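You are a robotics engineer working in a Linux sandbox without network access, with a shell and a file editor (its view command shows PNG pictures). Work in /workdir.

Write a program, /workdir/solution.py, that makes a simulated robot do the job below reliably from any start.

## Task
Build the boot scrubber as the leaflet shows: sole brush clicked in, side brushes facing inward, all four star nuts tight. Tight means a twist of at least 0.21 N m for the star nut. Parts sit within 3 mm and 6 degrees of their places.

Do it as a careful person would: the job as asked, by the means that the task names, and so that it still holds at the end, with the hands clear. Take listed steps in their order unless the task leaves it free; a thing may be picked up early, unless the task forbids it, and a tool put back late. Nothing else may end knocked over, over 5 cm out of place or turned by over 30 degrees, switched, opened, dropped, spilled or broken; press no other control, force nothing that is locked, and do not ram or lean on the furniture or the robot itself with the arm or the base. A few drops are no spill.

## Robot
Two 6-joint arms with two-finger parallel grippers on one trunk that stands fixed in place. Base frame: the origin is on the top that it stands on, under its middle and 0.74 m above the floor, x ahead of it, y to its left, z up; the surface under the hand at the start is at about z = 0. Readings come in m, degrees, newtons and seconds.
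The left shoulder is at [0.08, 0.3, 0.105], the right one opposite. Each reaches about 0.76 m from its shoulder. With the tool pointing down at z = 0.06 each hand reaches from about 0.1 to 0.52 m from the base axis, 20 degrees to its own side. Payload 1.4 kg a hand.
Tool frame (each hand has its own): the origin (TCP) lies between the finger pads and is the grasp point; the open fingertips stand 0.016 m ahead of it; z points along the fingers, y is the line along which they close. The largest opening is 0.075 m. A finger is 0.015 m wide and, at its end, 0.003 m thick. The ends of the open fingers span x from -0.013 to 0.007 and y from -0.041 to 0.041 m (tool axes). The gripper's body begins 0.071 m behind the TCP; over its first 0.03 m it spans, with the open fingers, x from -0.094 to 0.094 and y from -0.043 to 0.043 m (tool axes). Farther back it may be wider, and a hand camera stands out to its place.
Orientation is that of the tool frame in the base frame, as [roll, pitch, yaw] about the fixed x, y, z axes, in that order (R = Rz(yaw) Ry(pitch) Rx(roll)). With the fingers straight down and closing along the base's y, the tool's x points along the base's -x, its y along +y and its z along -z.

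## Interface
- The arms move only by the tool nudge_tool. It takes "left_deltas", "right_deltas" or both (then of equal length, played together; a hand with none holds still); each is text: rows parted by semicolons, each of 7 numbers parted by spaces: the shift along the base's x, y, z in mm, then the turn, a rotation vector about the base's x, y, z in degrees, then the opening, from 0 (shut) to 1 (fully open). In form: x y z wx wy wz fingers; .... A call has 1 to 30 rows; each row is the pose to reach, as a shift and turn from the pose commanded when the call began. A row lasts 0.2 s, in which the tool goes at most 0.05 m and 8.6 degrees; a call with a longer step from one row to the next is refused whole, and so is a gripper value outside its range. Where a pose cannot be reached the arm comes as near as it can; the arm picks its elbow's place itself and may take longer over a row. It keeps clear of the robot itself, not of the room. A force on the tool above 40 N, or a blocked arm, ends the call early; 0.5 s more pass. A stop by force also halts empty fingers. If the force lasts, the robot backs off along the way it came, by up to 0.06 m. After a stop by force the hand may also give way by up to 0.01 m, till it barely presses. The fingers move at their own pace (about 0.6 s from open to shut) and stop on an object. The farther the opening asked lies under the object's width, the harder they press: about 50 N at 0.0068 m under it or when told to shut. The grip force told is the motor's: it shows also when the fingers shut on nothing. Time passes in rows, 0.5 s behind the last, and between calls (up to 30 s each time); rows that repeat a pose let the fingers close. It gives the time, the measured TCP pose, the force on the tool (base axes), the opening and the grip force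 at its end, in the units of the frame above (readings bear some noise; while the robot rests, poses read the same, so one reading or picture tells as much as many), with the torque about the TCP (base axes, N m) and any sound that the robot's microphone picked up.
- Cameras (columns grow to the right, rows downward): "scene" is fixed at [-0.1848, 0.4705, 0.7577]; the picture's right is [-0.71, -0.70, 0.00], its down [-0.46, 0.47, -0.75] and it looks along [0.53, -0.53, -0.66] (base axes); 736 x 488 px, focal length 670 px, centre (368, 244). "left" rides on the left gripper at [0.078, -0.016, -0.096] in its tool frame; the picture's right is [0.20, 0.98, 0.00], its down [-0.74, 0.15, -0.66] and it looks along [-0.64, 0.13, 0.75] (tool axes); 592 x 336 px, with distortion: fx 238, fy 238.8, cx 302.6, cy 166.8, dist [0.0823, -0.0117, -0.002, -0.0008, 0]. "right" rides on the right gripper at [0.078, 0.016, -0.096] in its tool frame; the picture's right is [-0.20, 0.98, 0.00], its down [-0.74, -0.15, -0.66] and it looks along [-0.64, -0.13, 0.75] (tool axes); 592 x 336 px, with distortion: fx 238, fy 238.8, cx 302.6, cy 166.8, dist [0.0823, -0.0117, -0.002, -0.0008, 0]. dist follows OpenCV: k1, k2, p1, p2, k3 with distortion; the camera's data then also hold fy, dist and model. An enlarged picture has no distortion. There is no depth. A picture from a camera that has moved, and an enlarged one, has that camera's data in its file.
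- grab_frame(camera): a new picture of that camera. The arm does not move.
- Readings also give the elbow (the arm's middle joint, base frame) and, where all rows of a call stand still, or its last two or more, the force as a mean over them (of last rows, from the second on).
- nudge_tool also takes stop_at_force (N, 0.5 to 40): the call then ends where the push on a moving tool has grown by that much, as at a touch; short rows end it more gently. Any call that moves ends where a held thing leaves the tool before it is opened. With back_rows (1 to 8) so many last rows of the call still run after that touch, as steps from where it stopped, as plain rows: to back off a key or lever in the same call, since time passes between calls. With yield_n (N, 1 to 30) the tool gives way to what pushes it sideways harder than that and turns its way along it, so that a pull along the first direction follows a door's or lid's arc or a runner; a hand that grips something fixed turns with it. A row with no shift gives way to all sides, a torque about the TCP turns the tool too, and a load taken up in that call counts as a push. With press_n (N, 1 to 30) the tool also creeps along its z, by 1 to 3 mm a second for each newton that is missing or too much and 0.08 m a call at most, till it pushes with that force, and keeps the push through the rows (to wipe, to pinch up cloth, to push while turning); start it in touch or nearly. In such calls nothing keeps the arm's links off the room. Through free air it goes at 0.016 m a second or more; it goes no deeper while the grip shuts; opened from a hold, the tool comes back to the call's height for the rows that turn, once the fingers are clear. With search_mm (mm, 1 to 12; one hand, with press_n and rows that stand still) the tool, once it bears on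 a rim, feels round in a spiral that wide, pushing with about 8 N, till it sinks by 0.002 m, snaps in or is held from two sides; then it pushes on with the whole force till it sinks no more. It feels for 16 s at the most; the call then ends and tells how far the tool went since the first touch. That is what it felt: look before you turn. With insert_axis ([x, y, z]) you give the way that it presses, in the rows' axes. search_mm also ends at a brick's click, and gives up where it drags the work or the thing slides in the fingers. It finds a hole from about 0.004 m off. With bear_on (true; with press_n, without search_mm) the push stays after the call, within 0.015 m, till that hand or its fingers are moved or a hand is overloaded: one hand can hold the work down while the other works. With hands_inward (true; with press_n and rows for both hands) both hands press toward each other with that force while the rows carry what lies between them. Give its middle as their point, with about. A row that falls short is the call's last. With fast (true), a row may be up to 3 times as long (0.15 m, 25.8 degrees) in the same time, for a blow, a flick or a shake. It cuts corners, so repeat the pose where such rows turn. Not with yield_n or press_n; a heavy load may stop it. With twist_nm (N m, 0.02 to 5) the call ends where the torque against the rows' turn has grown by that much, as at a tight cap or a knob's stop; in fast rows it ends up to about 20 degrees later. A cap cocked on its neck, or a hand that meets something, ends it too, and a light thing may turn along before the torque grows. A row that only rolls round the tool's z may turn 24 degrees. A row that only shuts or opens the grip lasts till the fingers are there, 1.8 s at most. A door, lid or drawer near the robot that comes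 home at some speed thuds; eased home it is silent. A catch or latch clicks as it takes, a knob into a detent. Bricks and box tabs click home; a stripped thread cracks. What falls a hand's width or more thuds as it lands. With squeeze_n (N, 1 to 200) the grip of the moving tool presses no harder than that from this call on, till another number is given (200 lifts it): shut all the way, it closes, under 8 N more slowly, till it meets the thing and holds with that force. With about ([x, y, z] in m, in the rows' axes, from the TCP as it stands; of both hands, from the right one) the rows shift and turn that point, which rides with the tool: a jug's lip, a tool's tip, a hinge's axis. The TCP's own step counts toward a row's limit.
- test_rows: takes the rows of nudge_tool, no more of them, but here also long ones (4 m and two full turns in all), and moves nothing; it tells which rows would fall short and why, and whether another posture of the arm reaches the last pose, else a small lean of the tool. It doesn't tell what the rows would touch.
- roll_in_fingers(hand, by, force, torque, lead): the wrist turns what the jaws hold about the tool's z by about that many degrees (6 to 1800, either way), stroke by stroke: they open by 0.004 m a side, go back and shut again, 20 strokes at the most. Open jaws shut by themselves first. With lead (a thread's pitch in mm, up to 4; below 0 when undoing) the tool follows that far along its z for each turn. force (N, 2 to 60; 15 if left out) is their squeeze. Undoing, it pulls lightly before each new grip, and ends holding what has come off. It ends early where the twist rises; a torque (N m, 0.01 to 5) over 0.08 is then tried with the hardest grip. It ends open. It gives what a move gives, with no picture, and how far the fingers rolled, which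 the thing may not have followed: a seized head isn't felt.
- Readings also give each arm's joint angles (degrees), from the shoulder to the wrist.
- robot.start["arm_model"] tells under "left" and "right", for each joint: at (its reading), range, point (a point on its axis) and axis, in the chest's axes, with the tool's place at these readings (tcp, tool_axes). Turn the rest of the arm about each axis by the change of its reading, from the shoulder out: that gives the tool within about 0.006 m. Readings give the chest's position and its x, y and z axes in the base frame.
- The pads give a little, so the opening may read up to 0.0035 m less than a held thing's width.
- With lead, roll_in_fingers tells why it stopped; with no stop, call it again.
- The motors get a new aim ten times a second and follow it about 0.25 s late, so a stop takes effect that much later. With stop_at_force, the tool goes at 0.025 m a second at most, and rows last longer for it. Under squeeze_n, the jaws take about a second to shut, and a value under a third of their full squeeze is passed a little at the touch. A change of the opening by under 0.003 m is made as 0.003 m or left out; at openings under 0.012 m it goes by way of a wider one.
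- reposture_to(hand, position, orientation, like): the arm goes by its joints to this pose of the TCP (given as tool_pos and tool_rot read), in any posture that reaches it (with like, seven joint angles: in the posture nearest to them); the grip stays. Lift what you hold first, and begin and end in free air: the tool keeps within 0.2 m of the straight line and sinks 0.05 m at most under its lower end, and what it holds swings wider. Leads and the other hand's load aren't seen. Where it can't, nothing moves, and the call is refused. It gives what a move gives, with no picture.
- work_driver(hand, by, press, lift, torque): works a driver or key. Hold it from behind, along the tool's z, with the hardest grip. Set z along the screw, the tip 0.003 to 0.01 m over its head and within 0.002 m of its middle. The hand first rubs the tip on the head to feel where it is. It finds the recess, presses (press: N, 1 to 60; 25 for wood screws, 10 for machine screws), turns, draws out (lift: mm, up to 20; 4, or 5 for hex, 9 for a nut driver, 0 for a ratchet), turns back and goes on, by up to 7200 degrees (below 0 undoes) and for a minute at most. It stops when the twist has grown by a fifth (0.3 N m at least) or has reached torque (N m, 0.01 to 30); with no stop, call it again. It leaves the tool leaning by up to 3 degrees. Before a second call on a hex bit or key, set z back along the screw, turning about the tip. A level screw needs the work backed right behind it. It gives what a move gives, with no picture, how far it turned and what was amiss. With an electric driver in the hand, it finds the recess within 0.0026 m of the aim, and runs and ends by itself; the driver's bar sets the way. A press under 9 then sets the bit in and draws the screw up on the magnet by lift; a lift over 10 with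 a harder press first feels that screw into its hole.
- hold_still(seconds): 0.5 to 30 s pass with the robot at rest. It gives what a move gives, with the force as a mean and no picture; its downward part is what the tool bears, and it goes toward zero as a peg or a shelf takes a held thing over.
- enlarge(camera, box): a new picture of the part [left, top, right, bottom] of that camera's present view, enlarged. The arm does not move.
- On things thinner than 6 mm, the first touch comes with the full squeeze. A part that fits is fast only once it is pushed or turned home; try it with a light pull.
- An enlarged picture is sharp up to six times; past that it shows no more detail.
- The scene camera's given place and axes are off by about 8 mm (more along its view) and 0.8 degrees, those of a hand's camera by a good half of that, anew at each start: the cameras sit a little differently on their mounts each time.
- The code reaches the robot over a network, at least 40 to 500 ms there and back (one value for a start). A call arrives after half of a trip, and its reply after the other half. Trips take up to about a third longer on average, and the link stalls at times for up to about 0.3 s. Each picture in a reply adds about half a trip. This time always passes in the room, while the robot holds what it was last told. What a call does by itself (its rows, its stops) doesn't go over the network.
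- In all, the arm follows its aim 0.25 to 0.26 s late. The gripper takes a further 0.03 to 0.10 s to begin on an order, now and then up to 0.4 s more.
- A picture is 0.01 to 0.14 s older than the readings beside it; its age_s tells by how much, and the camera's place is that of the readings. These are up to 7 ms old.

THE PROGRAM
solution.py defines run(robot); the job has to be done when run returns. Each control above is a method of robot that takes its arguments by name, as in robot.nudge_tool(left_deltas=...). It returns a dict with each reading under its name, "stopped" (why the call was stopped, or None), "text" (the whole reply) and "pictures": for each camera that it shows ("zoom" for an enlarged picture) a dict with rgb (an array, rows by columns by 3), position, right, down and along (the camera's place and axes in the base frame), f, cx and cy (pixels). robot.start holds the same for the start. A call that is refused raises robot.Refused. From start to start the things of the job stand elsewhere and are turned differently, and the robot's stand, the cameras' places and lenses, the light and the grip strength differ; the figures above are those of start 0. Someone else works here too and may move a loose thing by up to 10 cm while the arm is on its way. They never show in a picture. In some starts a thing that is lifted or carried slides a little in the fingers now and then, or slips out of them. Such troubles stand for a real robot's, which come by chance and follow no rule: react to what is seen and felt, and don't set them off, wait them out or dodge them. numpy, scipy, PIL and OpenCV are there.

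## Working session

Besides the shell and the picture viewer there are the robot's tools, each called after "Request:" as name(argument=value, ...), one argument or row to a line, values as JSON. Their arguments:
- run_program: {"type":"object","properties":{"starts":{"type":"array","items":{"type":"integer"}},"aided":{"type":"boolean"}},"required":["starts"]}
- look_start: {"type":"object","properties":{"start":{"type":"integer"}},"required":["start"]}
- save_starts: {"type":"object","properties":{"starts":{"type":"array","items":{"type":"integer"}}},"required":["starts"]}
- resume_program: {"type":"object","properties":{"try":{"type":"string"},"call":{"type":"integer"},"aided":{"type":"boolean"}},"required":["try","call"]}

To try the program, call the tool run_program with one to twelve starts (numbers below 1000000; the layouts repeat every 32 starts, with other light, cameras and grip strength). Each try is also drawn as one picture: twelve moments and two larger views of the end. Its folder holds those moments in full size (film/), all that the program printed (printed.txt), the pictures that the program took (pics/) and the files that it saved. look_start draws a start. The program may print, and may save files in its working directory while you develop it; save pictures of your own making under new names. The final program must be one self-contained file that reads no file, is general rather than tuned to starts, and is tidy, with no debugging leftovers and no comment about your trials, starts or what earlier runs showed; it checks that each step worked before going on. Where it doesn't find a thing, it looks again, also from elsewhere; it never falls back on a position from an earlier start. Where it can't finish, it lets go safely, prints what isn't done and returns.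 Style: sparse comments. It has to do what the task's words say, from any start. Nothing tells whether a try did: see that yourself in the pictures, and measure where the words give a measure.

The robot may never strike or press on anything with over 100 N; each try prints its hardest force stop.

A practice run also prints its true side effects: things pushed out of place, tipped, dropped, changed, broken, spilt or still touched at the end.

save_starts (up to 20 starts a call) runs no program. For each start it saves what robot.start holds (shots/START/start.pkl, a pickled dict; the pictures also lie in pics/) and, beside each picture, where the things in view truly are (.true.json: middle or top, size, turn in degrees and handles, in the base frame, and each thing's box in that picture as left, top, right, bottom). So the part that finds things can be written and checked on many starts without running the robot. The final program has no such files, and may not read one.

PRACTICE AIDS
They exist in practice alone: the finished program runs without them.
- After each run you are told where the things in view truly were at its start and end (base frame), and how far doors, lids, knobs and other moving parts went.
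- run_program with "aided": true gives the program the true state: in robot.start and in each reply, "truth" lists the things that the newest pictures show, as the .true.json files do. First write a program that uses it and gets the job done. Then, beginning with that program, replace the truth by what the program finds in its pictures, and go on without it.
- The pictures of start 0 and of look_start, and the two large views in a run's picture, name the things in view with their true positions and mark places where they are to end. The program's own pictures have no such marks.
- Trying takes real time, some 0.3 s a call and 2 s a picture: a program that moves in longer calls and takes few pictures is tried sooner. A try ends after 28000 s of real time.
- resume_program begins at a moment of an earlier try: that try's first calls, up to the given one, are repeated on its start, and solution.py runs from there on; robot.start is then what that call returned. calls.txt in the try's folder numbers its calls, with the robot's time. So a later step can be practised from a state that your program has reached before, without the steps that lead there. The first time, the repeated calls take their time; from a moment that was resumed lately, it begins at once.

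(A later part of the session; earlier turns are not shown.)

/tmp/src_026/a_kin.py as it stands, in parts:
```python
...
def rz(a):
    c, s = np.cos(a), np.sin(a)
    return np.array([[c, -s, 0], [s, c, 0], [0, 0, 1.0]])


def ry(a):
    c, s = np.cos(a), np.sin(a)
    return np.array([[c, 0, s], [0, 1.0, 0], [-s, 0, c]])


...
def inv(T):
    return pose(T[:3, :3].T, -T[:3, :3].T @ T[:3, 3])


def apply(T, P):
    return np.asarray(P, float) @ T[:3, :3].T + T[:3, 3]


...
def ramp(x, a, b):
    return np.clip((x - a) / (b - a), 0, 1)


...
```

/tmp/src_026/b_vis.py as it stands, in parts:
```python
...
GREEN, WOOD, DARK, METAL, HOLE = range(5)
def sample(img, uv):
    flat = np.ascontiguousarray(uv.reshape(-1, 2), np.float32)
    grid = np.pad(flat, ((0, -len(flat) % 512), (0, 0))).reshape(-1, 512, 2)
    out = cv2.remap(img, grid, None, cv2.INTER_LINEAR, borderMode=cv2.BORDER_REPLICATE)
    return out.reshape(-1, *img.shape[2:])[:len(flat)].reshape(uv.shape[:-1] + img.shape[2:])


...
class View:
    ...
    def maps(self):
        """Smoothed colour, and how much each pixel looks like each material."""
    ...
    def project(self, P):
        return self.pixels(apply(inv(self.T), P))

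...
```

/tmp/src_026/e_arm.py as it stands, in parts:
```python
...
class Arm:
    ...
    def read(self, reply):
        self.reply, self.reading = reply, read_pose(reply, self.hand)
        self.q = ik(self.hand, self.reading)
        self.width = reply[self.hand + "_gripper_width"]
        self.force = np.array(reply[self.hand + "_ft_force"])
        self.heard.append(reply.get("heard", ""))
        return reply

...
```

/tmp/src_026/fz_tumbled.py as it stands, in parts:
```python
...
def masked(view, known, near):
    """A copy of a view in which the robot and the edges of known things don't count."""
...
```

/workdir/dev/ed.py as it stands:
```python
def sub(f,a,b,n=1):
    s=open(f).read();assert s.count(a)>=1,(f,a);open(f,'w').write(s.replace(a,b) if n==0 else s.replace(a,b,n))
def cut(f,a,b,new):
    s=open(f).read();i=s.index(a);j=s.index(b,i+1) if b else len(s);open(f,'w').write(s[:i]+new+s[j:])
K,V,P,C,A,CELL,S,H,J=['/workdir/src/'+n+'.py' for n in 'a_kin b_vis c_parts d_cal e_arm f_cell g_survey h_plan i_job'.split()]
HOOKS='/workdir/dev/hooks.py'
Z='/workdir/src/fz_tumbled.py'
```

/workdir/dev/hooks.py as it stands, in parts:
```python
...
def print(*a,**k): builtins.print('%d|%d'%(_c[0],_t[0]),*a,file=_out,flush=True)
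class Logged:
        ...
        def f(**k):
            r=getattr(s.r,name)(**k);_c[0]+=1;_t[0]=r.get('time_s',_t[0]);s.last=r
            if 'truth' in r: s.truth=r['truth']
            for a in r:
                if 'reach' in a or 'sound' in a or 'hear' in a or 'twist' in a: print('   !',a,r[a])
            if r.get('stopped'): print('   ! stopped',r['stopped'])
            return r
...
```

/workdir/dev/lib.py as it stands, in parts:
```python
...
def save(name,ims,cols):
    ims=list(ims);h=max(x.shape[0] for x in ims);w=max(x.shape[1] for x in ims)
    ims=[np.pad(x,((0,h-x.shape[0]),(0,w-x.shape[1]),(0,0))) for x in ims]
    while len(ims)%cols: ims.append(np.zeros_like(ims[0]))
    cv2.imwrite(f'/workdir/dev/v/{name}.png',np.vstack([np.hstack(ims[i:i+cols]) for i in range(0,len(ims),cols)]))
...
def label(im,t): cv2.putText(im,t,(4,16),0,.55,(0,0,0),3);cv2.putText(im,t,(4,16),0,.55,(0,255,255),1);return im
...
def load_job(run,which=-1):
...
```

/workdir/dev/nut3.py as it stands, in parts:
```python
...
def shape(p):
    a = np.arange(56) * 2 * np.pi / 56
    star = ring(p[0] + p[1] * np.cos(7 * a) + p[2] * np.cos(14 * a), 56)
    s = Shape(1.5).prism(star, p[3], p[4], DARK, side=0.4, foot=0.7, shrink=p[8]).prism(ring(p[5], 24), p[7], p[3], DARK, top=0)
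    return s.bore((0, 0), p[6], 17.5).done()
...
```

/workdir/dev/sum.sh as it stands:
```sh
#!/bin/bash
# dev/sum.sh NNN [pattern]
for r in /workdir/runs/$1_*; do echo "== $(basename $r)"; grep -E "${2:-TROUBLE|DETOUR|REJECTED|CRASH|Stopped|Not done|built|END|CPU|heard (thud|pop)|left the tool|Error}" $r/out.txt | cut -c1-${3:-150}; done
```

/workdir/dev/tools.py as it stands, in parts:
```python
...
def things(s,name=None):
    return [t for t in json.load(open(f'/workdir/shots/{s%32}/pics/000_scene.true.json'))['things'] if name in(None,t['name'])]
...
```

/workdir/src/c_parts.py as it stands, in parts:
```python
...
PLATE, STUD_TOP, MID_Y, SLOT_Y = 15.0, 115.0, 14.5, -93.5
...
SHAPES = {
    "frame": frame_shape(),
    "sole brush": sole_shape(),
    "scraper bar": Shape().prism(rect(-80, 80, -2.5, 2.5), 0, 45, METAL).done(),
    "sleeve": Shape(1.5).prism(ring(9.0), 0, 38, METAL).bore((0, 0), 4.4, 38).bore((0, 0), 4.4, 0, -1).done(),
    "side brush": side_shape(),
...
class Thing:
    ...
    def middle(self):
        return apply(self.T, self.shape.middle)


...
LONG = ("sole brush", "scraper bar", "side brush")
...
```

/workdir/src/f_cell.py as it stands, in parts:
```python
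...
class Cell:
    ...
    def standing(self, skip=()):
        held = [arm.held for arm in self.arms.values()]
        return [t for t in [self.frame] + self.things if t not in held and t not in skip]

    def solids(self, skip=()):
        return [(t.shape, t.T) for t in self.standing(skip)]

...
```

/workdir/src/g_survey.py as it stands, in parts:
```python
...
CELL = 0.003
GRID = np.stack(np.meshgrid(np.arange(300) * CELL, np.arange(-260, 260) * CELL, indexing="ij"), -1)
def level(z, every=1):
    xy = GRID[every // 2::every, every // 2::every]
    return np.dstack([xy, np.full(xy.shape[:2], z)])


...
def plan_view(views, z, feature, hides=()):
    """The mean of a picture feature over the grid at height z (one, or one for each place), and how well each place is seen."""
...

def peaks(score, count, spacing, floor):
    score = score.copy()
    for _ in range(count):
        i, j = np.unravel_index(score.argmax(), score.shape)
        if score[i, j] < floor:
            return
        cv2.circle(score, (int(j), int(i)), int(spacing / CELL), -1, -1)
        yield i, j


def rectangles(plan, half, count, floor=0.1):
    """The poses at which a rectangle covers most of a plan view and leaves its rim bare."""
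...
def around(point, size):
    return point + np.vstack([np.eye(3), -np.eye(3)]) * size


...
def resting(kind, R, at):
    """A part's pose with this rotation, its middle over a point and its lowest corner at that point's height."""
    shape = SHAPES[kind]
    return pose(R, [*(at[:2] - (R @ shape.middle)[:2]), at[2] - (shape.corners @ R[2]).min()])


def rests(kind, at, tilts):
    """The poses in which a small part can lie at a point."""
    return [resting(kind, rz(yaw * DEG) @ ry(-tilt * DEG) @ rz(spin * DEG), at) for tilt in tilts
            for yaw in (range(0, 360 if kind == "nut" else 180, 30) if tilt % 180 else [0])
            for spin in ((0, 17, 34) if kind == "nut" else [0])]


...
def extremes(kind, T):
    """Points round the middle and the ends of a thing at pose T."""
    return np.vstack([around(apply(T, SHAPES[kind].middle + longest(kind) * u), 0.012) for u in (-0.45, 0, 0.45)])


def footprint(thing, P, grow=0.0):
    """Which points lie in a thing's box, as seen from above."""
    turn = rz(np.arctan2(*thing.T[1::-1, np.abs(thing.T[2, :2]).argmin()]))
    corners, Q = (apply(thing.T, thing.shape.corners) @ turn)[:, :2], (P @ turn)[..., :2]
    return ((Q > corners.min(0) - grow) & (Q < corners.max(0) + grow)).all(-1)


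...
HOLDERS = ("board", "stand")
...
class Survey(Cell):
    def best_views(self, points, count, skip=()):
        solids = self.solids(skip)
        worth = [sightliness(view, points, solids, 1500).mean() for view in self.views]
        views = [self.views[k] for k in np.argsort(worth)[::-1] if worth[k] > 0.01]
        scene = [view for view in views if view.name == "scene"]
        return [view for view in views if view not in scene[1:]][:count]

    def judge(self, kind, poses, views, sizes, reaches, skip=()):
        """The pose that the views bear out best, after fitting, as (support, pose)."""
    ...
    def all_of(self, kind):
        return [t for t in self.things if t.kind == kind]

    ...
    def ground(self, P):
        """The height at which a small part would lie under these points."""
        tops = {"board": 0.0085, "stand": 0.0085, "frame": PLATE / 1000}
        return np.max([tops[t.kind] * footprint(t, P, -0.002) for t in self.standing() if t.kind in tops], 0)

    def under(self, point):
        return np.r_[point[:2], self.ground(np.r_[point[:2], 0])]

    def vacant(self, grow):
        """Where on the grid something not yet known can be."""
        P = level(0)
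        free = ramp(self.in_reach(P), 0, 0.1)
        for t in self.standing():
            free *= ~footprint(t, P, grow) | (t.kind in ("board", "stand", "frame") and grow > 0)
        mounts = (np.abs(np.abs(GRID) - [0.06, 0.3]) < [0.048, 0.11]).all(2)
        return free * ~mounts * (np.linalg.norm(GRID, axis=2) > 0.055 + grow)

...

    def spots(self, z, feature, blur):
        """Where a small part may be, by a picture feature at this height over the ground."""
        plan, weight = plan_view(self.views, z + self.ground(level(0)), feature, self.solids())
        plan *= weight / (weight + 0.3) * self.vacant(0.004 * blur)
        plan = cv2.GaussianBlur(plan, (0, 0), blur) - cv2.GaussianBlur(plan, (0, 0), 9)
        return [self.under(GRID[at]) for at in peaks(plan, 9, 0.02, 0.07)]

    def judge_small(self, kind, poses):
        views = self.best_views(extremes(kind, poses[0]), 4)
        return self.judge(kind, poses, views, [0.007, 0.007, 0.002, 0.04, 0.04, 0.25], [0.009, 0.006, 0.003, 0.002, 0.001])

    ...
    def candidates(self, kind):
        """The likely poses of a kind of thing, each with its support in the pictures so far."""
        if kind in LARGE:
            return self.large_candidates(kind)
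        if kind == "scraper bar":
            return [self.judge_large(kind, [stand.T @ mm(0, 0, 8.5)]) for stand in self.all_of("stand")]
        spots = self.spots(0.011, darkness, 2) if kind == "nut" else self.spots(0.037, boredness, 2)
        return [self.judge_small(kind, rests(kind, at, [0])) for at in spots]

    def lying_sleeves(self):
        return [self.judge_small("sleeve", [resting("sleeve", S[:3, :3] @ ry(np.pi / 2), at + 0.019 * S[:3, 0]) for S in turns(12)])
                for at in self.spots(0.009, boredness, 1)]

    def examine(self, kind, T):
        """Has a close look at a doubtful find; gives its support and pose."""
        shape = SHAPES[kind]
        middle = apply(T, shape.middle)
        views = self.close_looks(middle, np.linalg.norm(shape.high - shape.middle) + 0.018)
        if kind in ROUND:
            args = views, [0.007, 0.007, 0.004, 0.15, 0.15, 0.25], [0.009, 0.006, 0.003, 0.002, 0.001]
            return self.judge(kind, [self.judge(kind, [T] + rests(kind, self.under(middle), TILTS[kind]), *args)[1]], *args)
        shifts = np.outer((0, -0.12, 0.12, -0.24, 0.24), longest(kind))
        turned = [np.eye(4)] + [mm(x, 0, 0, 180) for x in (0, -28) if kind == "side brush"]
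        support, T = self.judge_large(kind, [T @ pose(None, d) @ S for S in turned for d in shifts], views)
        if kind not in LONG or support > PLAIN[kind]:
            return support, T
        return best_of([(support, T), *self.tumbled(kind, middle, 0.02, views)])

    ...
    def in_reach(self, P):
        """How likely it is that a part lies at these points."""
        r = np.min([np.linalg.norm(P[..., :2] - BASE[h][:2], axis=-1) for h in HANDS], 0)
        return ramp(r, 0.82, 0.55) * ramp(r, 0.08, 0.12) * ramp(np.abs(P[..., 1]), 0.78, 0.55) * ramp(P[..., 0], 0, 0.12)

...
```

```bash
cd /workdir && dev/sum.sh 028 && for r in runs/028_*; do tail -n 2 $r/out.txt | head -1 | cut -c1-120; done
```

```text
== 028_start130
723|1668 The boot scrubber is built.
723|1668 CPU 122 s, 311 MB
== 028_start133
244|519 TROUBLE left hand out of reach, approached as far as the arm can
257|546 TROUBLE left hand out of reach, approached as far as the arm can
650|1577  frame left sup 0.41 135 x [-0.26  0.17 -0.06 -0.    0.02  0.05] sd [0.46 0.52 0.28] REJECTED
732|1803 The boot scrubber is built.
732|1803 CPU 128 s, 302 MB
== 028_start137
245|593    ! heard thud
245|593    ! stopped stopped in row 4 (left hand): the held thing left the tool; the commanded pose is now the measured one
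250|604 TROUBLE stopped in row 4 (left hand): the held thing left the tool; the commanded pose is now the measured one
415|960 TROUBLE no sleeve was to be found
484|1108 TROUBLE no sleeve was to be found
551|1252 TROUBLE no sleeve was to be found
619|1402 TROUBLE no sleeve was to be found
687|1553 TROUBLE no sleeve was to be found
687|1553 CRASH Traceback (most recent call last):
687|1553 CPU 172 s, 312 MB
== 028_start138
102|227    ! heard thud
102|227    ! stopped stopped in row 9 (left hand): the held thing left the tool; the commanded pose is now the measured one
107|237 TROUBLE stopped in row 9 (left hand): the held thing left the tool; the commanded pose is now the measured one
205|426 TROUBLE the sole brush doesn't click in
403|824    ! stopped stopped in row 7 (left hand): the held thing left the tool; the commanded pose is now the measured one
408|834 TROUBLE stopped in row 7 (left hand): the held thing left the tool; the commanded pose is now the measured one
457|933 TROUBLE the side brush lies otherwise than it seemed
469|957 TROUBLE the side brush isn't where it was
514|1047 TROUBLE the side brush lies otherwise than it seemed
530|1078    ! stopped stopped in row 5 (left hand): the held thing left the tool; the commanded pose is now the measured one
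535|1088 TROUBLE stopped in row 5 (left hand): the held thing left the tool; the commanded pose is now the measured one
605|1221 DETOUR side brush right cost 0.7 lean 10 skew 0 open 75 [ 342. -150.    0.] cpu 0.6
617|1252 DETOUR side brush right cost 0.0 lean 10 skew 0 open 0 [ 342. -186.   -0.] cpu 0.6
633|1294 TROUBLE the side brush isn't where it was
697|1439  frame left sup 0.30 99 x [-0.13 -0.05 -0.1  -0.01  0.02  0.01] sd [0.47 0.55 0.3 ] REJECTED
701|1452 TROUBLE the side brush doesn't go in
710|1463  frame left sup 0.30 92 x [-0.04 -0.05 -0.05 -0.01  0.01 -0.  ] sd [0.45 0.5  0.29] REJECTED
714|1476 TROUBLE the side brush doesn't go in
720|1481  frame left sup 0.39 53 x [ 0.14  0.01  0.07  0.01 -0.01 -0.01] sd [0.47 0.64 0.47] REJECTED
724|1487  frame left sup 0.34 87 x [ 0.05 -0.04  0.   -0.   -0.   -0.01] sd [0.46 0.51 0.29] REJECTED
727|1492  frame left sup 0.31 76 x [-0.03 -0.04 -0.05 -0.01  0.01 -0.  ] sd [0.45 0.46 0.28] REJECTED
932|2016    ! heard thud
932|2016    ! stopped stopped in row 13 (right hand): the held thing left the tool; the commanded pose is now the measured one
937|2026 TROUBLE stopped in row 13 (right hand): the held thing left the tool; the commanded pose is now the measured one
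1086|2388 DETOUR nut right cost 3.3 lean 20 skew 0 open 42 [ 333.33 -112.79   15.66] cpu 7.2
1097|2419 DETOUR nut right cost 0.0 lean 26 skew 0 open 0 [119.62 -36.01  15.66] cpu 5.1
1118|2473  frame right sup 0.00 0 x [0. 0. 0. 0. 0. 0.] sd [0.63 0.9  0.66] REJECTED
1218|2719 The boot scrubber is built.
1218|2719 CPU 256 s, 319 MB
== 028_start145
722|1921 The boot scrubber is built.
722|1921 CPU 127 s, 309 MB
== 028_start146
94|218 TROUBLE the sole brush isn't where it was
524|1211  frame right sup 0.41 613 x [ 0.42 -0.06 -0.09 -0.03 -0.04 -0.05] sd [0.36 0.31 0.27] REJECTED
707|1725 The boot scrubber is built.
707|1725 CPU 132 s, 309 MB
== 028_start148
758|1692 The boot scrubber is built.
758|1692 CPU 119 s, 313 MB
== 028_start149
774|1950 The boot scrubber is built.
774|1950 CPU 220 s, 312 MB
== 028_start150
83|208 TROUBLE the sole brush isn't where it was
743|1997 The boot scrubber is built.
743|1997 CPU 135 s, 302 MB
== 028_start153
99|201  frame left sup 0.39 239 x [ 0.19 -0.11  0.29 -0.02 -0.01 -0.03] sd [0.2  0.39 0.19] REJECTED
102|205  frame left sup 0.39 233 x [ 0.1  -0.16  0.1  -0.05 -0.   -0.01] sd [0.2  0.4  0.18] REJECTED
105|209  frame left sup 0.41 236 x [-0.16 -0.26 -0.08 -0.06  0.01  0.03] sd [0.19 0.33 0.17] REJECTED
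115|227  frame left sup 0.34 285 x [ 0.46 -0.28  0.05 -0.05 -0.02 -0.04] sd [0.2  0.44 0.21] REJECTED
298|575 DETOUR side brush right cost 0.0 lean -20 skew 0 open 0 [ 378. -438.   -0.] cpu 0.6
731|1679 The boot scrubber is built.
731|1679 CPU 113 s, 312 MB
== 028_start154
289|688 TROUBLE the side brush doesn't go in
545|1371  frame left sup 0.27 163 x [ 0.08 -0.02 -0.03 -0.   -0.01  0.01] sd [0.51 0.52 0.29] REJECTED
772|1960 The boot scrubber is built.
772|1960 CPU 114 s, 310 MB
== 028_start158
511|1105 TROUBLE the nut isn't where it was
750|1681 The boot scrubber is built.
750|1681 CPU 134 s, 310 MB
723|1668 The boot scrubber is built.
732|1803 The boot scrubber is built.

1218|2719 The boot scrubber is built.
722|1921 The boot scrubber is built.
707|1725 The boot scrubber is built.
758|1692 The boot scrubber is built.
774|1950 The boot scrubber is built.
743|1997 The boot scrubber is built.
731|1679 The boot scrubber is built.
772|1960 The boot scrubber is built.
750|1681 The boot scrubber is built.
```

View /workdir/runs/028_start137/film.png

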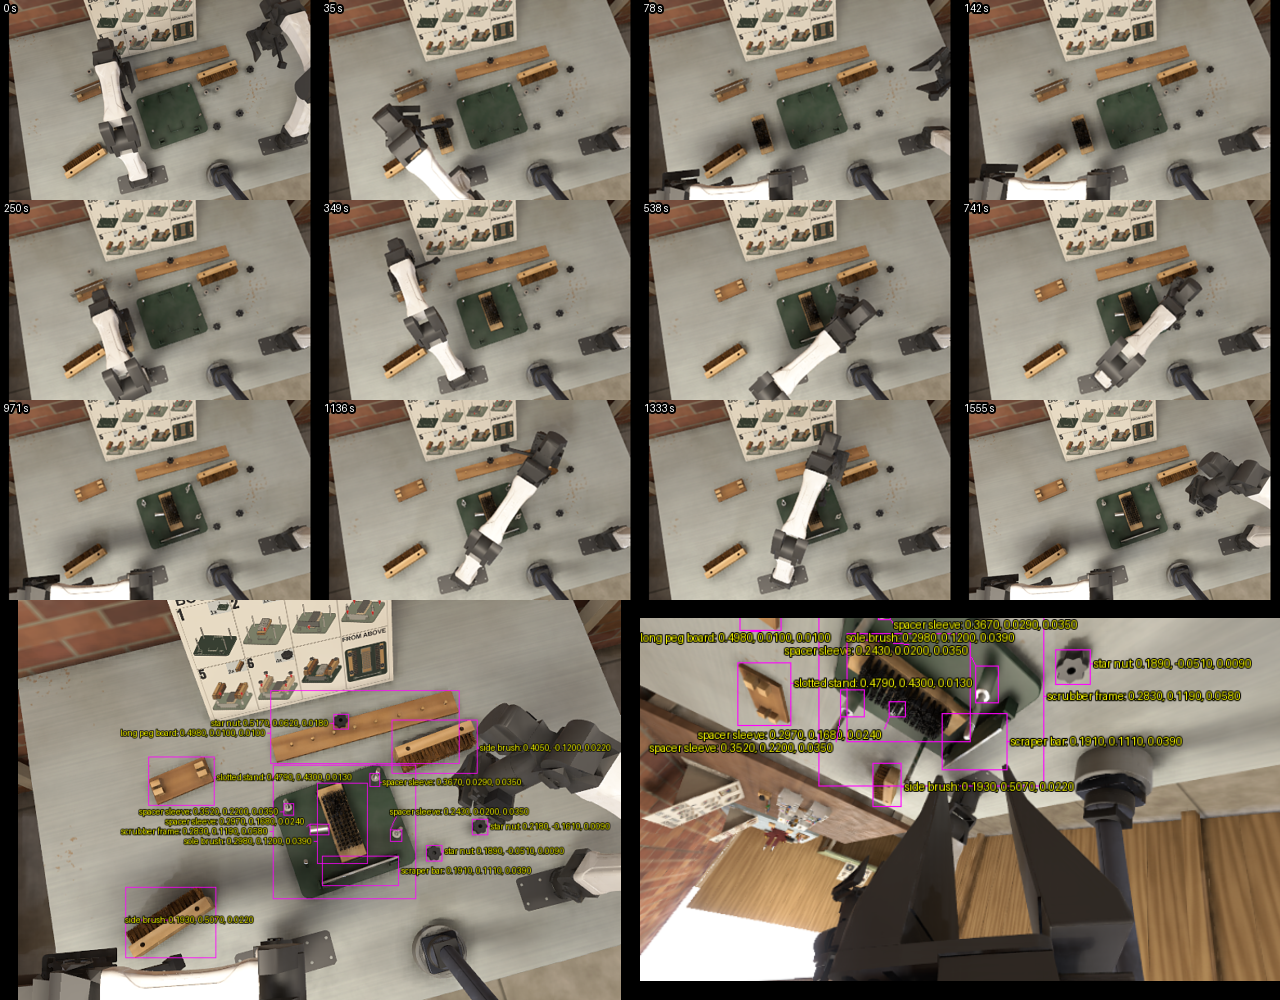

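```bash
cd /workdir; sed -n '/^23[0-9]|/,/^416|/p' runs/028_start137/out.txt | grep -E "PLAN|TROUBLE|STEP|ADOPT|EXAMINE|heard|held" | cut -c1-200; ls runs/028_start137/state_*
```

```text
241|584  held sup 0.83 83 views 1 x [ 0.49 -1.19  0.19 -0.17 -0.13 -0.  ] cpu 0.5
241|584 STEP deliver cpu 85
243|589  held sup 0.79 168 views 2 x [ 0.15 -0.97  0.22 -0.11 -0.04 -0.  ] cpu 0.4
245|593    ! heard thud
245|593    ! stopped stopped in row 4 (left hand): the held thing left the tool; the commanded pose is now the measured one
250|604 TROUBLE stopped in row 4 (left hand): the held thing left the tool; the commanded pose is now the measured one
254|609 STEP survey_again (array([0.32, 0.23, 0.19]),)
284|668 ADOPT sleeve 1 0.40(435,440,@0) 0.39(485,64,@0) 0.32(206,-128,@0) 0.30(443,384,@1) 0.26(284,-5,@0) 0.25(480,-56,@0)
293|691 EXAMINE sleeve 0.31 [ 358.08 -110.46   10.39] tilt 90 cpu 1.1
293|691 ADOPT sleeve 0.49 0.31(358,-110,@90)
302|708 EXAMINE sleeve 0.32 [ 658.17 -554.55   12.37] tilt 91 cpu 1.0
302|708 ADOPT sleeve 0.49 0.32(658,-555,@91)
312|732 EXAMINE sleeve 0.26 [432.4  438.49   6.  ] tilt 90 cpu 1.1
312|732 ADOPT sleeve 0.49 0.26(432,438,@90)
312|732 STEP fetch cpu 98
312|732 PLAN sleeve [331.14 -94.99  18.42] tilt 0 seat 1 left cost 1.3 lean 40 skew 0 open 42 cpu 0.8
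325|764  held sup 0.80 90 views 1 x [-0.04 -0.7  -0.38 -0.42 -0.38 -0.  ] cpu 0.4
325|764 STEP deliver cpu 100
327|771  held sup 0.87 180 views 2 x [-0.5  -0.55 -0.35 -0.33 -0.12 -0.01] cpu 0.4
333|781  held sup 0.89 270 views 3 x [-0.68 -0.46 -0.35 -0.28  0.02 -0.01] cpu 0.5
336|787  held sup 0.89 269 views 3 x [-0.73 -0.41 -0.34 -0.29  0.01 -0.01] cpu 0.5
339|792  held sup 0.88 270 views 3 x [-0.68 -0.44 -0.35 -0.28  0.02 -0.01] cpu 0.5
342|797  held sup 0.89 270 views 3 x [-0.66 -0.46 -0.36 -0.26  0.04 -0.01] cpu 0.5
348|813 STEP fetch cpu 103
348|813 STEP survey_again ()
384|878 ADOPT sleeve 1 0.49(355,-76,@0) 0.42(475,372,@1) 0.42(482,76,@0) 0.41(420,-599,@0) 0.40(364,-244,@0) 0.36(356,-125,@0)
394|905 EXAMINE sleeve 0.26 [356.44 -75.43  20.16] tilt 5 cpu 1.2
394|905 ADOPT sleeve 0.49 0.26(356,-75,@5)
403|924 EXAMINE sleeve 0.39 [182.    71.89  21.57] tilt 89 cpu 1.1
403|924 ADOPT sleeve 0.49 0.39(182,72,@89)
415|960 EXAMINE sleeve 0.32 [268.1    6.46  24.13] tilt 90 cpu 1.4
415|960 ADOPT sleeve 0.49 0.32(268,6,@90)
415|960 TROUBLE no sleeve was to be found
runs/028_start137/state_102.pkl
runs/028_start137/state_127.pkl
runs/028_start137/state_136.pkl
runs/028_start137/state_146.pkl
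runs/028_start137/state_165.pkl
runs/028_start137/state_177.pkl
runs/028_start137/state_202.pkl
runs/028_start137/state_215.pkl
runs/028_start137/state_228.pkl
runs/028_start137/state_241.pkl
runs/028_start137/state_254.pkl
runs/028_start137/state_312.pkl
runs/028_start137/state_325.pkl
runs/028_start137/state_348.pkl
runs/028_start137/state_415.pkl
runs/028_start137/state_418.pkl
runs/028_start137/state_484.pkl
runs/028_start137/state_485.pkl
runs/028_start137/state_551.pkl
runs/028_start137/state_552.pkl
runs/028_start137/state_619.pkl
runs/028_start137/state_620.pkl
runs/028_start137/state_687.pkl
runs/028_start137/state_93.pkl
```

```bash
cd /workdir && for r in 026_start103 026_start107 026_start109 026_start112 026_start120 026_start124 028_start138 028_start158; do echo == $r; grep -E "FUMBLE (sleeve|nut)|STEP survey_again|EXAMINE (sleeve|nut) 0.[5-9]|PLAN (sleeve|nut).*tilt ([3-9][0-9]|1[0-9][0-9])" runs/$r/out.txt | cut -c1-110 | tr '\n' ';' | sed 's/STEP survey_again/SA/g; s/array//g; s/cpu [0-9.]*//g' | cut -c1-1300; echo; ls runs/$r/ | grep state | sed 's/state_//; s/.pkl//' | sort -n | tr '\n' ' '; echo; done
```

```text
== 026_start103
101|218 EXAMINE nut 0.74 [ 672.62 -255.05   10.58] tilt 1 ;110|233 EXAMINE nut 0.65 [ 456.67 -130.34   15.38] tilt 90 ;129|274 SA (([ 0.18, -0.05,  0.11]),);192|437 SA (([ 0.15, -0.1 ,  0.04]),);243|571 SA (([ 0.15, -0.1 ,  0.04]),);355|835 SA (([0.31, 0.2 , 0.14]),);479|1111 FUMBLE sleeve mode 0 [324.14 -43.76  99.85];487|1121 SA (([ 0.33, -0.04,  0.11]),);644|1429 SA ();689|1514 EXAMINE sleeve 0.76 [386.2   -8.73   5.8 ] tilt 91 ;689|1514 PLAN sleeve [386.2   -8.73   5.8 ] tilt 90 seat 0 right cost 3.5 lean -30 skew 0 open 34 ;738|1619 SA (([ 0.17, -0.04,  0.16]),);855|1890 FUMBLE nut mode 2 [358.98  43.77 155.94];863|1900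 SA (([0.36, 0.04, 0.15]),);899|1963 EXAMINE nut 0.72 [410.13  47.32  16.16] tilt 90 ;991|2213 PLAN nut [410.13  47.32  16.16] tilt 90 seat 3 left cost 1.8 lean 30 skew 0 open 55 ;1090|2483 PLAN nut [ 456.11 -131.03   14.8 ] tilt 91 seat 0 right cost 2.4 lean 21 skew 0 open 54 ;

110 129 179 192 232 243 283 292 304 334 355 393 403 421 443 464 487 543 555 574 588 603 618 644 689 702 719 738 778 788 811 820 840 863 899 912 928 991 1010 1024 1090 1104 1116 1183 1196 1220 
== 026_start107
90|206 EXAMINE nut 0.62 [ 472.7  -401.98   14.36] tilt 46 ;110|254 SA (([ 0.28, -0.1 ,  0.11]),);230|538 SA (([0.38, 0.02, 0.13]),);274|639 SA (([0.36, 0.01, 0.03]),);395|972 FUMBLE sleeve mode 2 [ 210.23 -137.8   151.44];403|984 SA (([ 0.21, -0.14,  0.16]),);540|1286 SA ();606|1415 SA ();671|1551 SA ();736|1687 SA ();801|1820 SA ();

90 110 153 160 171 198 211 230 268 274 324 333 346 362 381 403 459 472 487 500 514 526 540 603 606 670 671 735 736 800 801 864 
== 026_start109
101|215 EXAMINE nut 0.66 [495.53 -47.08  17.89] tilt 1 ;120|257 SA (([0.29, 0.18, 0.16]),);227|466 SA (([0.44, 0.23, 0.11]),);275|553 EXAMINE sleeve 0.74 [320.04 273.76  19.21] tilt 0 ;294|579 SA (([0.59, 0.22, 0.02]),);341|677 EXAMINE sleeve 0.77 [538.21 214.3    7.15] tilt 91 ;492|994 FUMBLE sleeve mode 2 [282.45 102.94 119.34];500|1003 SA (([0.28, 0.1 , 0.12]),);616|1218 PLAN sleeve [537.41 217.33   7.27] tilt 90 seat 2 left cost 3.6 lean 45 skew 0 open 42 ;653|1296 SA ();720|1411 SA ();788|1537 SA ();853|1643 SA ();920|1764 SA ();

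101 120 166 177 198 208 227 293 294 341 352 368 396 424 446 453 464 478 500 557 569 583 594 616 628 653 717 720 787 788 852 853 919 920 995 
== 026_start112
116|273 SA (([0.31, 0.25, 0.08]),);221|493 SA (([0.43, 0.1 , 0.14]),);267|599 EXAMINE sleeve 0.77 [378.77 137.2   18.81] tilt 0 ;278|629 SA (([ 0.58, -0.09,  0.02]),);315|701 SA ();411|901 FUMBLE sleeve mode 2 [353.85 -94.77 155.94];419|910 SA (([ 0.36, -0.1 ,  0.16]),);454|983 EXAMINE sleeve 0.84 [356.47 -94.53  34.7 ] tilt 0 ;587|1244 SA (([ 0.22, -0.05,  0.13]),);

97 116 154 166 187 200 221 267 278 315 358 368 383 399 419 454 466 482 496 515 529 543 555 568 587 627 637 644 656 677 692 708 714 723 734 761 776 
== 026_start120
100|222 SA (([0.34, 0.2 , 0.1 ]),);219|516 SA (([0.35, 0.1 , 0.12]),);322|778 FUMBLE sleeve mode 2 [373.23   0.46 187.28];330|788 SA (([0.37, 0.  , 0.19]),);466|1087 SA ();534|1229 SA ();600|1361 SA ();668|1500 SA ();739|1670 SA ();

81 100 138 146 158 173 199 219 261 273 289 307 330 386 398 416 428 441 453 466 531 534 599 600 667 668 738 739 802 
== 026_start124
89|180 EXAMINE nut 0.64 [541.6   81.7    9.88] tilt 10 ;108|220 SA (([0.36, 0.21, 0.1 ]),);208|404 SA (([0.33, 0.27, 0.11]),);320|641 FUMBLE sleeve mode 2 [367.37  13.21 187.28];328|650 SA (([0.37, 0.01, 0.19]),);366|721 EXAMINE sleeve 0.85 [369.52  11.48  34.06] tilt 2 ;478|935 SA (([0.23, 0.49, 0.02]),);536|1068 SA (([0.3 , 0.23, 0.11]),);638|1265 FUMBLE nut mode 2 [ 289.5  -166.02  140.38];646|1274 SA (([ 0.29, -0.17,  0.14]),);684|1343 EXAMINE nut 0.65 [ 291.32 -166.77    8.47] tilt 0 ;

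89 108 145 157 177 188 208 246 259 272 291 307 328 366 379 394 406 420 432 445 457 471 478 517 536 574 584 597 606 625 646 684 697 708 772 787 801 876 890 914 976 989 1003 
== 028_start138
92|200 EXAMINE nut 0.62 [ 504.17 -186.37   18.7 ] tilt 0 ;111|240 SA (([0.3 , 0.25, 0.21]),);412|838 SA (([0.3 , 0.35, 0.11]),);473|961 SA (([0.27, 0.42, 0.02]),);539|1092 SA (([0.28, 0.42, 0.11]),);637|1297 SA (([ 0.34, -0.19,  0.02]),);941|2029 SA (([ 0.42, -0.03,  0.2 ]),);983|2115 EXAMINE nut 0.56 [483.08 -86.18  24.4 ] tilt 90 ;1086|2388 PLAN nut [483.71 -86.39  24.31] tilt 90 seat 3 None ;1103|2441 PLAN nut [126.   -42.    16.41] tilt 90 seat 3 right cost 1.1 lean -5 skew 0 open 55 ;

92 101 111 150 162 183 192 208 221 248 260 270 288 300 315 327 340 353 369 380 393 402 412 450 461 473 510 518 529 539 576 586 605 617 623 637 678 690 704 717 734 747 758 823 835 847 918 931 941 983 999 1017 1086 1097 1103 1115 1138 
== 028_start158
90|181 EXAMINE sleeve 0.76 [ 555.38 -434.15    8.57] tilt 91 ;233|465 PLAN sleeve [ 559.18 -435.92    8.9 ] tilt 90 seat 2 right cost 2.2 lean 40 skew 0 open 42 ;514|1107 SA (([ 0.34, -0.27,  0.01]),);551|1168 EXAMINE nut 0.69 [ 266.55 -281.57    8.17] tilt 1 ;

90 100 116 126 144 157 171 183 205 218 233 243 256 265 281 291 310 321 342 405 418 438 507 514 551 564 577 640 653 664 
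```

```bash
cd /workdir && cat > dev/ls.py <<'EOF'
exec(open('/workdir/dev/lib.py').read())
CASES=[('028_start137',312,(.297,.168)),('028_start137',415,(.297,.168)),('028_start137',484,(.297,.168)),('026_start103',543,(.386,-.009)),('026_start103',689,(.386,-.009)),
('026_start107',459,None),('026_start120',386,None),('026_start109',293,(.538,.214)),('026_start109',341,(.538,.214)),('028_start158',90,(.555,-.434))]
def case(run,call,at):
    job=load_job(run,call)
    if at: job.things=[t for t in job.things if t.kind!='sleeve' or np.linalg.norm(t.middle()[:2]-at)>.02]
    return job
if sys.argv[0].endswith('ls.py'):
    ims=[]
    for run,call,at in CASES[0:1]+CASES[3:4]+CASES[5:8]+CASES[9:]:
        job=case(run,call,at);at=np.array(at or job.all_of('sole brush')[0].middle()[:2]);z=.07 if run[-3:] in('107','120') else job.ground(np.r_[at,0])+.009
        for v in job.best_views(around(np.r_[at,z],.01),5):
            c=v.project(np.r_[at,z]);s=v.f[0]/np.linalg.norm(v.T[:3,3]-np.r_[at,z])*(.06 if z<.06 else .09)
            M=np.array([[110/s,0,110-c[0]*110/s],[0,110/s,110-c[1]*110/s]])
            ims.append(label(cv2.warpAffine(np.uint8(np.clip(v.rgb*v.gains,0,255))[:,:,::-1],M,(220,220),flags=cv2.INTER_CUBIC),run[-3:]+' '+v.name))
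        while len(ims)%5: ims.append(np.zeros((220,220,3),np.uint8))
    save('out',ims,5)
EOF
python3 dev/ls.py
```

```text
(no output)
```

View /workdir/dev/v/out.png

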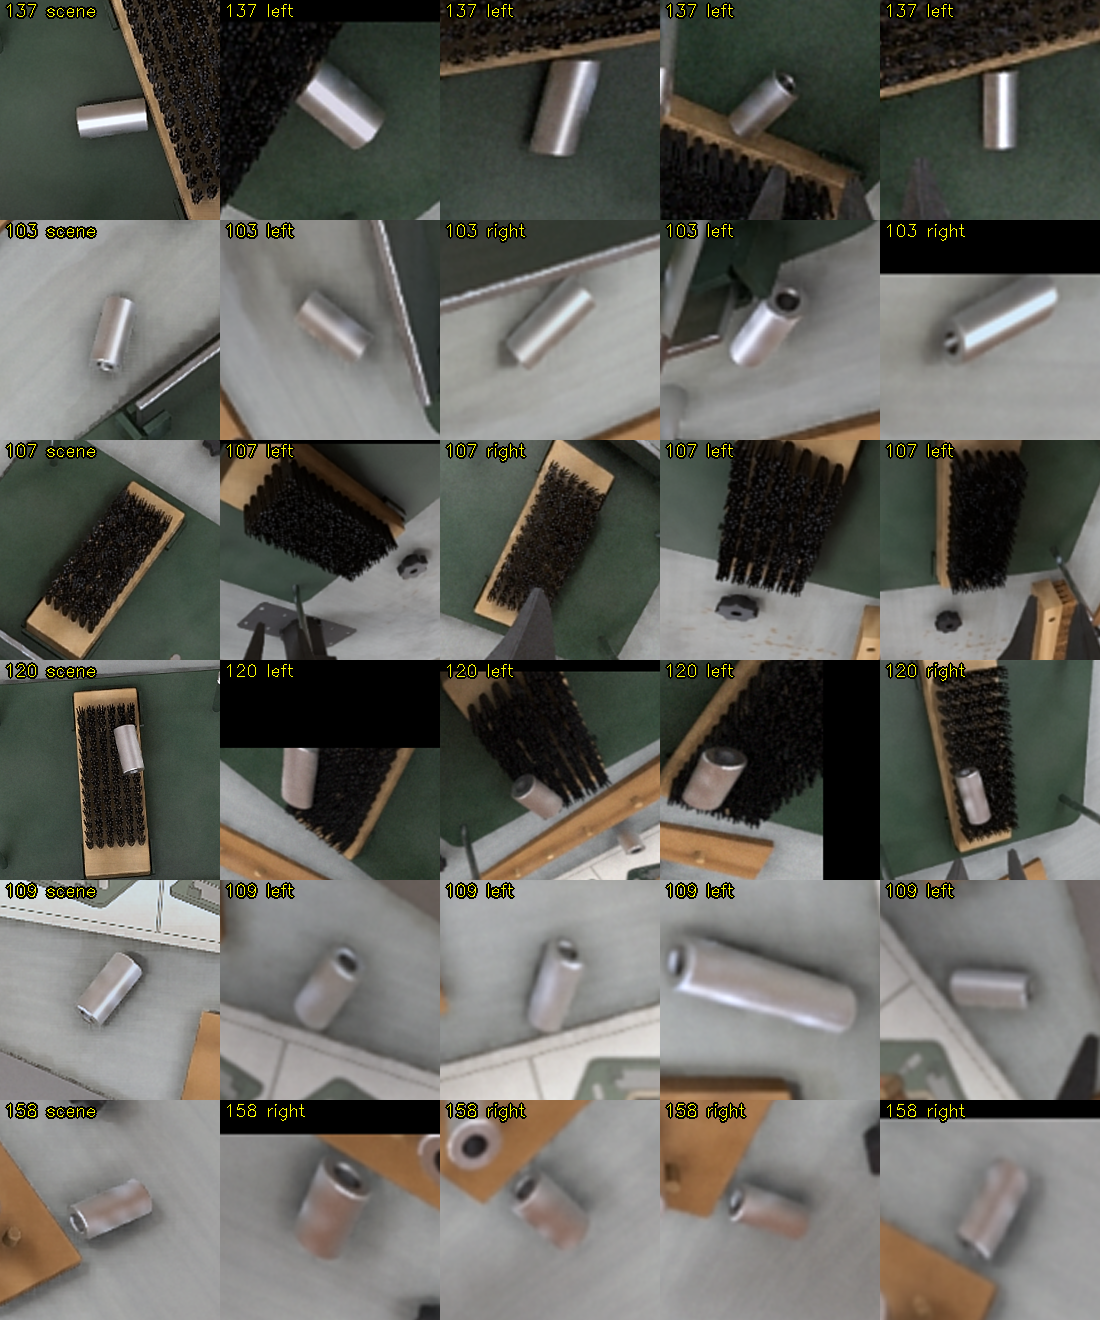

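```bash
cd /workdir && cat > dev/ls2.py <<'EOF'
exec(open('/workdir/dev/ls.py').read())
CASES[6]=('026_start120',386,None);del CASES[5]
def ground(self,P):
    tops = {"board": 0.0085, "stand": 0.0085, "frame": PLATE / 1000,"sole brush":0.046,"side brush":.044}
    return np.max([(t.T[2,3]+tops[t.kind]) * footprint(t, P, -0.002) for t in self.standing() if t.kind in tops and (t.kind not in LONG or t.seat is not None)], 0)
Survey.ground=ground
def shine(view,uv):
    return np.clip(1-sample(view.maps()[1],uv).sum(-1),0,1)
def busy(view,uv):
    light=sample(view.maps()[0],uv).mean(2)
    return ramp(np.abs(light-cv2.medianBlur(light.clip(0,255).astype(np.uint8),13))/(light*.5+60),.03,.15)*(1-sample(view.maps()[1],uv)[...,:2].sum(-1).clip(0,1))
ims=[]
for run,call,at in CASES:
    job=case(run,call,at);g=job.ground(level(0));row=[]
    for f in (shine,busy,boredness):
        plan,w=plan_view(job.views,.009+g,f,job.solids());plan*=w/(w+.3)
        if f is shine: plan*=g>0
        at2=np.array(at or job.all_of('sole brush')[0].middle()[:2]);i,j=int(at2[0]/CELL),int(at2[1]/CELL)+260
        row.append(np.pad(plan,70)[i:i+140,j:j+140])
    ims.append(label(cv2.cvtColor(np.uint8(np.hstack(row).clip(0,1)*255),8),run[-3:]))
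save('out',ims,3)
EOF
python3 dev/ls2.py
```

```text
(no output)
```

View /workdir/dev/v/out.png

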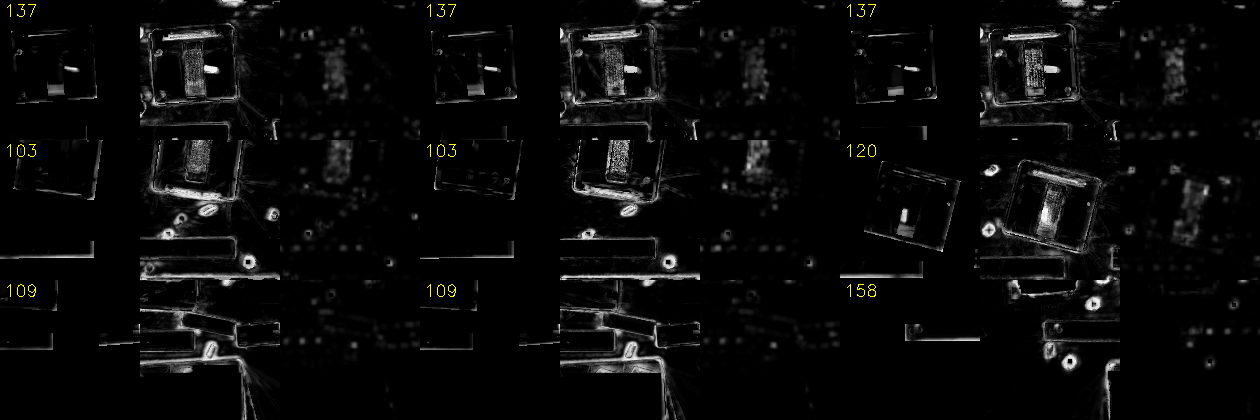

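```bash
cd /workdir && python3 - <<'EOF'
exec(open('/workdir/dev/ed.py').read())
sub(S,'''def peaks(score''','''def sheen(view, uv, raised):
    """How much each place looks like bare metal: by its colour on other things, by its shading on the table."""
    light, neutral = sample(view.maps()[0], uv).mean(2), 1 - sample(view.maps()[1], uv)
    shading = np.abs(light - cv2.medianBlur(np.uint8(light.clip(0, 255)), 13)) / (light / 2 + 60)
    return np.where(raised, neutral[..., DARK], ramp(shading, 0.03, 0.15)) * neutral[..., GREEN] * neutral[..., WOOD]


def peaks(score''')
cut(S,'    def ground(self','    def under(','''    def bearers(self):
        """The things on which a small part can lie."""
        return [t for t in self.standing() if t.kind in ("frame", *HOLDERS) or "brush" in t.kind and t.seat is not None]

    def ground(self, P):
        """The height at which a small part would lie under these points."""
        z = np.zeros(P.shape[:-1])
        for t in self.bearers():
            Q = apply(inv(t.T), P)[..., :2]
            for box in t.shape.boxes[np.ptp(t.shape.boxes, axis=1)[:, :2].min(1) > 0.022]:
                z = np.maximum(z, apply(t.T, box)[:, 2].max() * ((Q > box[0, :2] + 0.002) & (Q < box[1, :2] - 0.002)).all(-1))
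        return z

''')
cut(S,'    def vacant(self','        mounts =','''    def vacant(self, grow, bearers=()):
        """Where on the grid something not yet known can be."""
        P = level(0)
        free = ramp(self.in_reach(P), 0, 0.1)
        for t in set(self.standing()) - set(bearers):
            free *= ~footprint(t, P, grow)
''')
cut(S,'    def spots(self','    def judge_small','''    def spots(self, z, feature):
        """Where a small part may be, by a picture feature at this height over the ground."""
        bearers = [t for t in self.bearers() if feature is not darkness or t.kind != "sole brush"]
        plan, weight = plan_view(self.views, z + self.ground(level(0)), feature, self.solids())
        plan *= weight / (weight + 0.3) * self.vacant(0.008, bearers)
        plan = cv2.GaussianBlur(plan, (0, 0), 2) - cv2.GaussianBlur(plan, (0, 0), 9)
        return [self.under(GRID[at]) for at in peaks(plan, 12, 0.02, 0.07)]

''')
sub(S,'self.spots(0.011, darkness, 2) if kind == "nut" else self.spots(0.037, boredness, 2)','self.spots(0.011, darkness) if kind == "nut" else self.spots(0.037, boredness)')
cut(S,'    def lying_sleeves','    def examine','''    def lying_sleeves(self):
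        spots = self.spots(0.009, partial(sheen, raised=self.ground(level(0)) > 0))
        return [self.judge_small("sleeve", rests("sleeve", at, [90])) for at in spots]

''')
EOF
cat > dev/ls3.py <<'EOF'
exec(open('/workdir/dev/ls.py').read())
del CASES[5]
for run,call,at in CASES+[('025_start94',0,None),('023_start51',0,None),('022_start31',0,None)]:
    try: job=case(run,call,at)
    except Exception as e: print(run,e);continue
    if call==0:
        ly=[t for t in job.all_of('sleeve') if abs(t.T[2,2])<.5];at=ly[0].middle()[:2];job.things.remove(ly[0])
    t=time.process_time();f=job.lying_sleeves()
    print(run,call,at,' '.join('%.2f%s'%(v,'*'*int(np.linalg.norm(apply(T,SHAPES['sleeve'].middle)[:2]-at)<.015) if at is not None else '(%.0f)'%(T[2,3]*1000)) for v,T in f),'%.0fs'%(time.process_time()-t),flush=True)
EOF
python3 dev/ls3.py
```

```text
028_start137 312 (0.297, 0.168) 0.58 0.71* 0.44 0.54 0.30 0.48 0.51 0.50 0.47 0.44 0.45 0.45 7s
028_start137 415 (0.297, 0.168) 0.50* 0.44 0.41 0.46 0.41 0.46 0.36 0.37 0.41 0.35 0.39 0.48 7s
028_start137 484 (0.297, 0.168) 0.41* 0.44 0.49 0.44 0.57* 0.43 0.45 0.28 0.40 0.41 0.35 0.49 7s
026_start103 543 (0.386, -0.009) 0.35 0.28 0.47 0.42 0.37 0.40 0.43 0.43 0.32 0.29 0.29 0.60* 5s
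026_start103 689 (0.386, -0.009) 0.47 0.45* 0.56* 0.28 0.42 0.36 0.40 0.50 0.50 0.31 0.26 0.25 6s
026_start120 386 None 0.38(9) 0.68(72) 0.39(9) 0.32(9) 0.45(7) 0.43(8) 0.31(9) 0.45(9) 0.41(9) 0.46(9) 0.56(72) 0.36(19) 8s
026_start109 293 (0.538, 0.214) 0.45 0.38 0.48* 0.40* 0.27 0.30 0.39 0.38 0.41 0.42 0.38 0.55 6s
026_start109 341 (0.538, 0.214) 0.50 0.33* 0.46 0.23 0.37 0.49 0.46 0.33 0.51 0.27 0.39 0.31 5s
028_start158 90 (0.555, -0.434) 0.41 0.44 0.49* 0.47 0.29 0.41 0.32 0.32 0.46 0.24 0.28 0.37 9s
025_start94 0 [ 0.55 -0.44] 0.36 0.59 0.51* 0.38 0.39 0.26 0.53 0.30 0.39* 0.31 0.30 0.28 9s
023_start51 0 [ 0.45 -0.24] 0.49 0.45 0.36 0.33 0.34 0.57* 0.47 0.43 0.31 0.40 0.36 0.31 9s
022_start31 0 [0.44 0.09] 0.43 0.39 0.72* 0.47 0.34 0.39 0.38 0.41 0.37 0.42 0.41 0.30 9s
```

```bash
cd /workdir && cat > dev/ls3.py <<'EOF'
exec(open('/workdir/dev/ls.py').read())
del CASES[5]
ims=[]
for run,call,at in CASES+[('025_start94',0,None),('023_start51',0,None),('022_start31',0,None)]:
    job=case(run,call,at)
    if call==0:
        ly=[t for t in job.all_of('sleeve') if abs(t.T[2,2])<.5];at=ly[0].middle()[:2];job.things.remove(ly[0])
    t=time.process_time();g=job.ground(level(0))
    plan,weight=plan_view(job.views,.009+g,partial(sheen,raised=g>0),job.solids());plan*=weight/(weight+.3)*job.vacant(.004,job.bearers())
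    s=''
    for T in rectangles(plan,(.019,.01),7):
        p=job.under(T[:3,3]);P=apply(T,[[x,y,0] for x in np.linspace(-.016,.016,9) for y in(-.007,0,.007)]);sc=plan[np.round(P[:,0]/CELL).astype(int).clip(0,299),(np.round(P[:,1]/CELL).astype(int)+260).clip(0,519)].mean()
        poses=[resting('sleeve',T[:3,:3]@rz(a)@ry(np.pi/2),p+T[:3,1]*d) for a,d in((0,0),(0,.004),(0,-.004),(.25,0),(-.25,0))]
        views=job.best_views(extremes('sleeve',poses[0]),4);args=[0.005, 0.005, 0.002, 0.04, 0.04, 0.2], [0.005, 0.003, 0.002, 0.001]
        v,S=job.judge('sleeve',poses,views,*args)
        v2,S=job.judge('sleeve',poses,[masked(w,job.standing(),p) for w in views],*args)
        s+=' [%.2f %.2f %.2f]%s'%(sc,v,v2,'*'*int(np.linalg.norm(apply(S,SHAPES['sleeve'].middle)[:2]-at)<.015) if at is not None else '(%.0f)'%(S[2,3]*1000))
    print(run[-3:],call,s,'%.0fs'%(time.process_time()-t),flush=True);ims.append(cv2.cvtColor(np.uint8(plan.clip(0,1)*255),8))
save('out',ims,3)
EOF
python3 dev/ls3.py
```

```text
137 312  [0.47 0.38 0.33] [0.60 0.39 0.20] [0.60 0.57 0.43] [0.59 0.46 0.32] [0.46 0.38 0.39] [0.53 0.33 0.29] [0.38 0.72 0.71]* 8s
137 415  [0.41 0.68 0.67]* [0.55 0.43 0.36] [0.55 0.41 0.22] [0.57 0.46 0.26] [0.57 0.42 0.34] [0.56 0.38 0.20] [0.61 0.43 0.28] 8s
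137 484  [0.39 0.69 0.64]* [0.44 0.48 0.45] [0.56 0.44 0.43] [0.43 0.40 0.32] [0.48 0.48 0.48] [0.42 0.42 0.48] [0.40 0.52 0.60] 8s
103 543  [0.66 0.26 0.26] [0.65 0.29 0.29] [0.66 0.28 0.28] [0.64 0.28 0.28] [0.69 0.30 0.30] [0.56 0.31 0.32] [0.56 0.40 0.40] 4s
103 689  [0.70 0.68 0.68]* [0.65 0.25 0.16] [0.67 0.30 0.30] [0.66 0.33 0.33] [0.58 0.36 0.33] [0.53 0.46 0.62] [0.70 0.64 0.64]* 6s
120 386  [0.48 0.75 0.70](71) [0.51 0.42 0.40](9) [0.61 0.45 0.44](10) [0.53 0.43 0.34](9) [0.59 0.47 0.44](10) [0.60 0.44 0.38](9) [0.39 0.17 0.17](9) 9s
109 293  [0.62 0.38 0.38] [0.63 0.34 0.34] [0.72 0.45 0.42] [0.76 0.47 0.47]* [0.77 0.45 0.44]* [0.58 0.36 0.36] [0.41 0.38 0.37] 5s
109 341  [0.55 0.41 0.41] [0.71 0.38 0.38]* [0.57 0.41 0.41] [0.48 0.33 0.35] [0.62 0.31 0.31]* [0.44 0.45 0.67] [0.51 0.45 0.46] 6s
158 90  [0.42 0.45 0.44] [0.54 0.41 0.41] [0.43 0.48 0.51] [0.46 0.40 0.28] [0.50 0.33 0.33] [0.44 0.36 0.34] [0.42 0.28 0.30] 9s
t94 0  [0.45 0.50 0.33] [0.45 0.48 0.19] [0.44 0.32 0.26] [0.44 0.38 0.58] [0.44 0.38 0.61] [0.43 0.41 0.16] [0.40 0.39 0.19] 9s
t51 0  [0.71 0.44 0.39] [0.63 0.43 0.42] [0.66 0.49 0.50]* [0.54 0.42 0.34] [0.53 0.47 0.38] [0.48 0.44 0.33] [0.55 0.45 0.39] 10s
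t31 0  [0.60 0.43 0.41] [0.48 0.36 0.25] [0.72 0.71 0.70]* [0.55 0.40 0.34] [0.49 0.36 0.32] [0.75 0.50 0.53]* [0.67 0.47 0.48]* 11s
```

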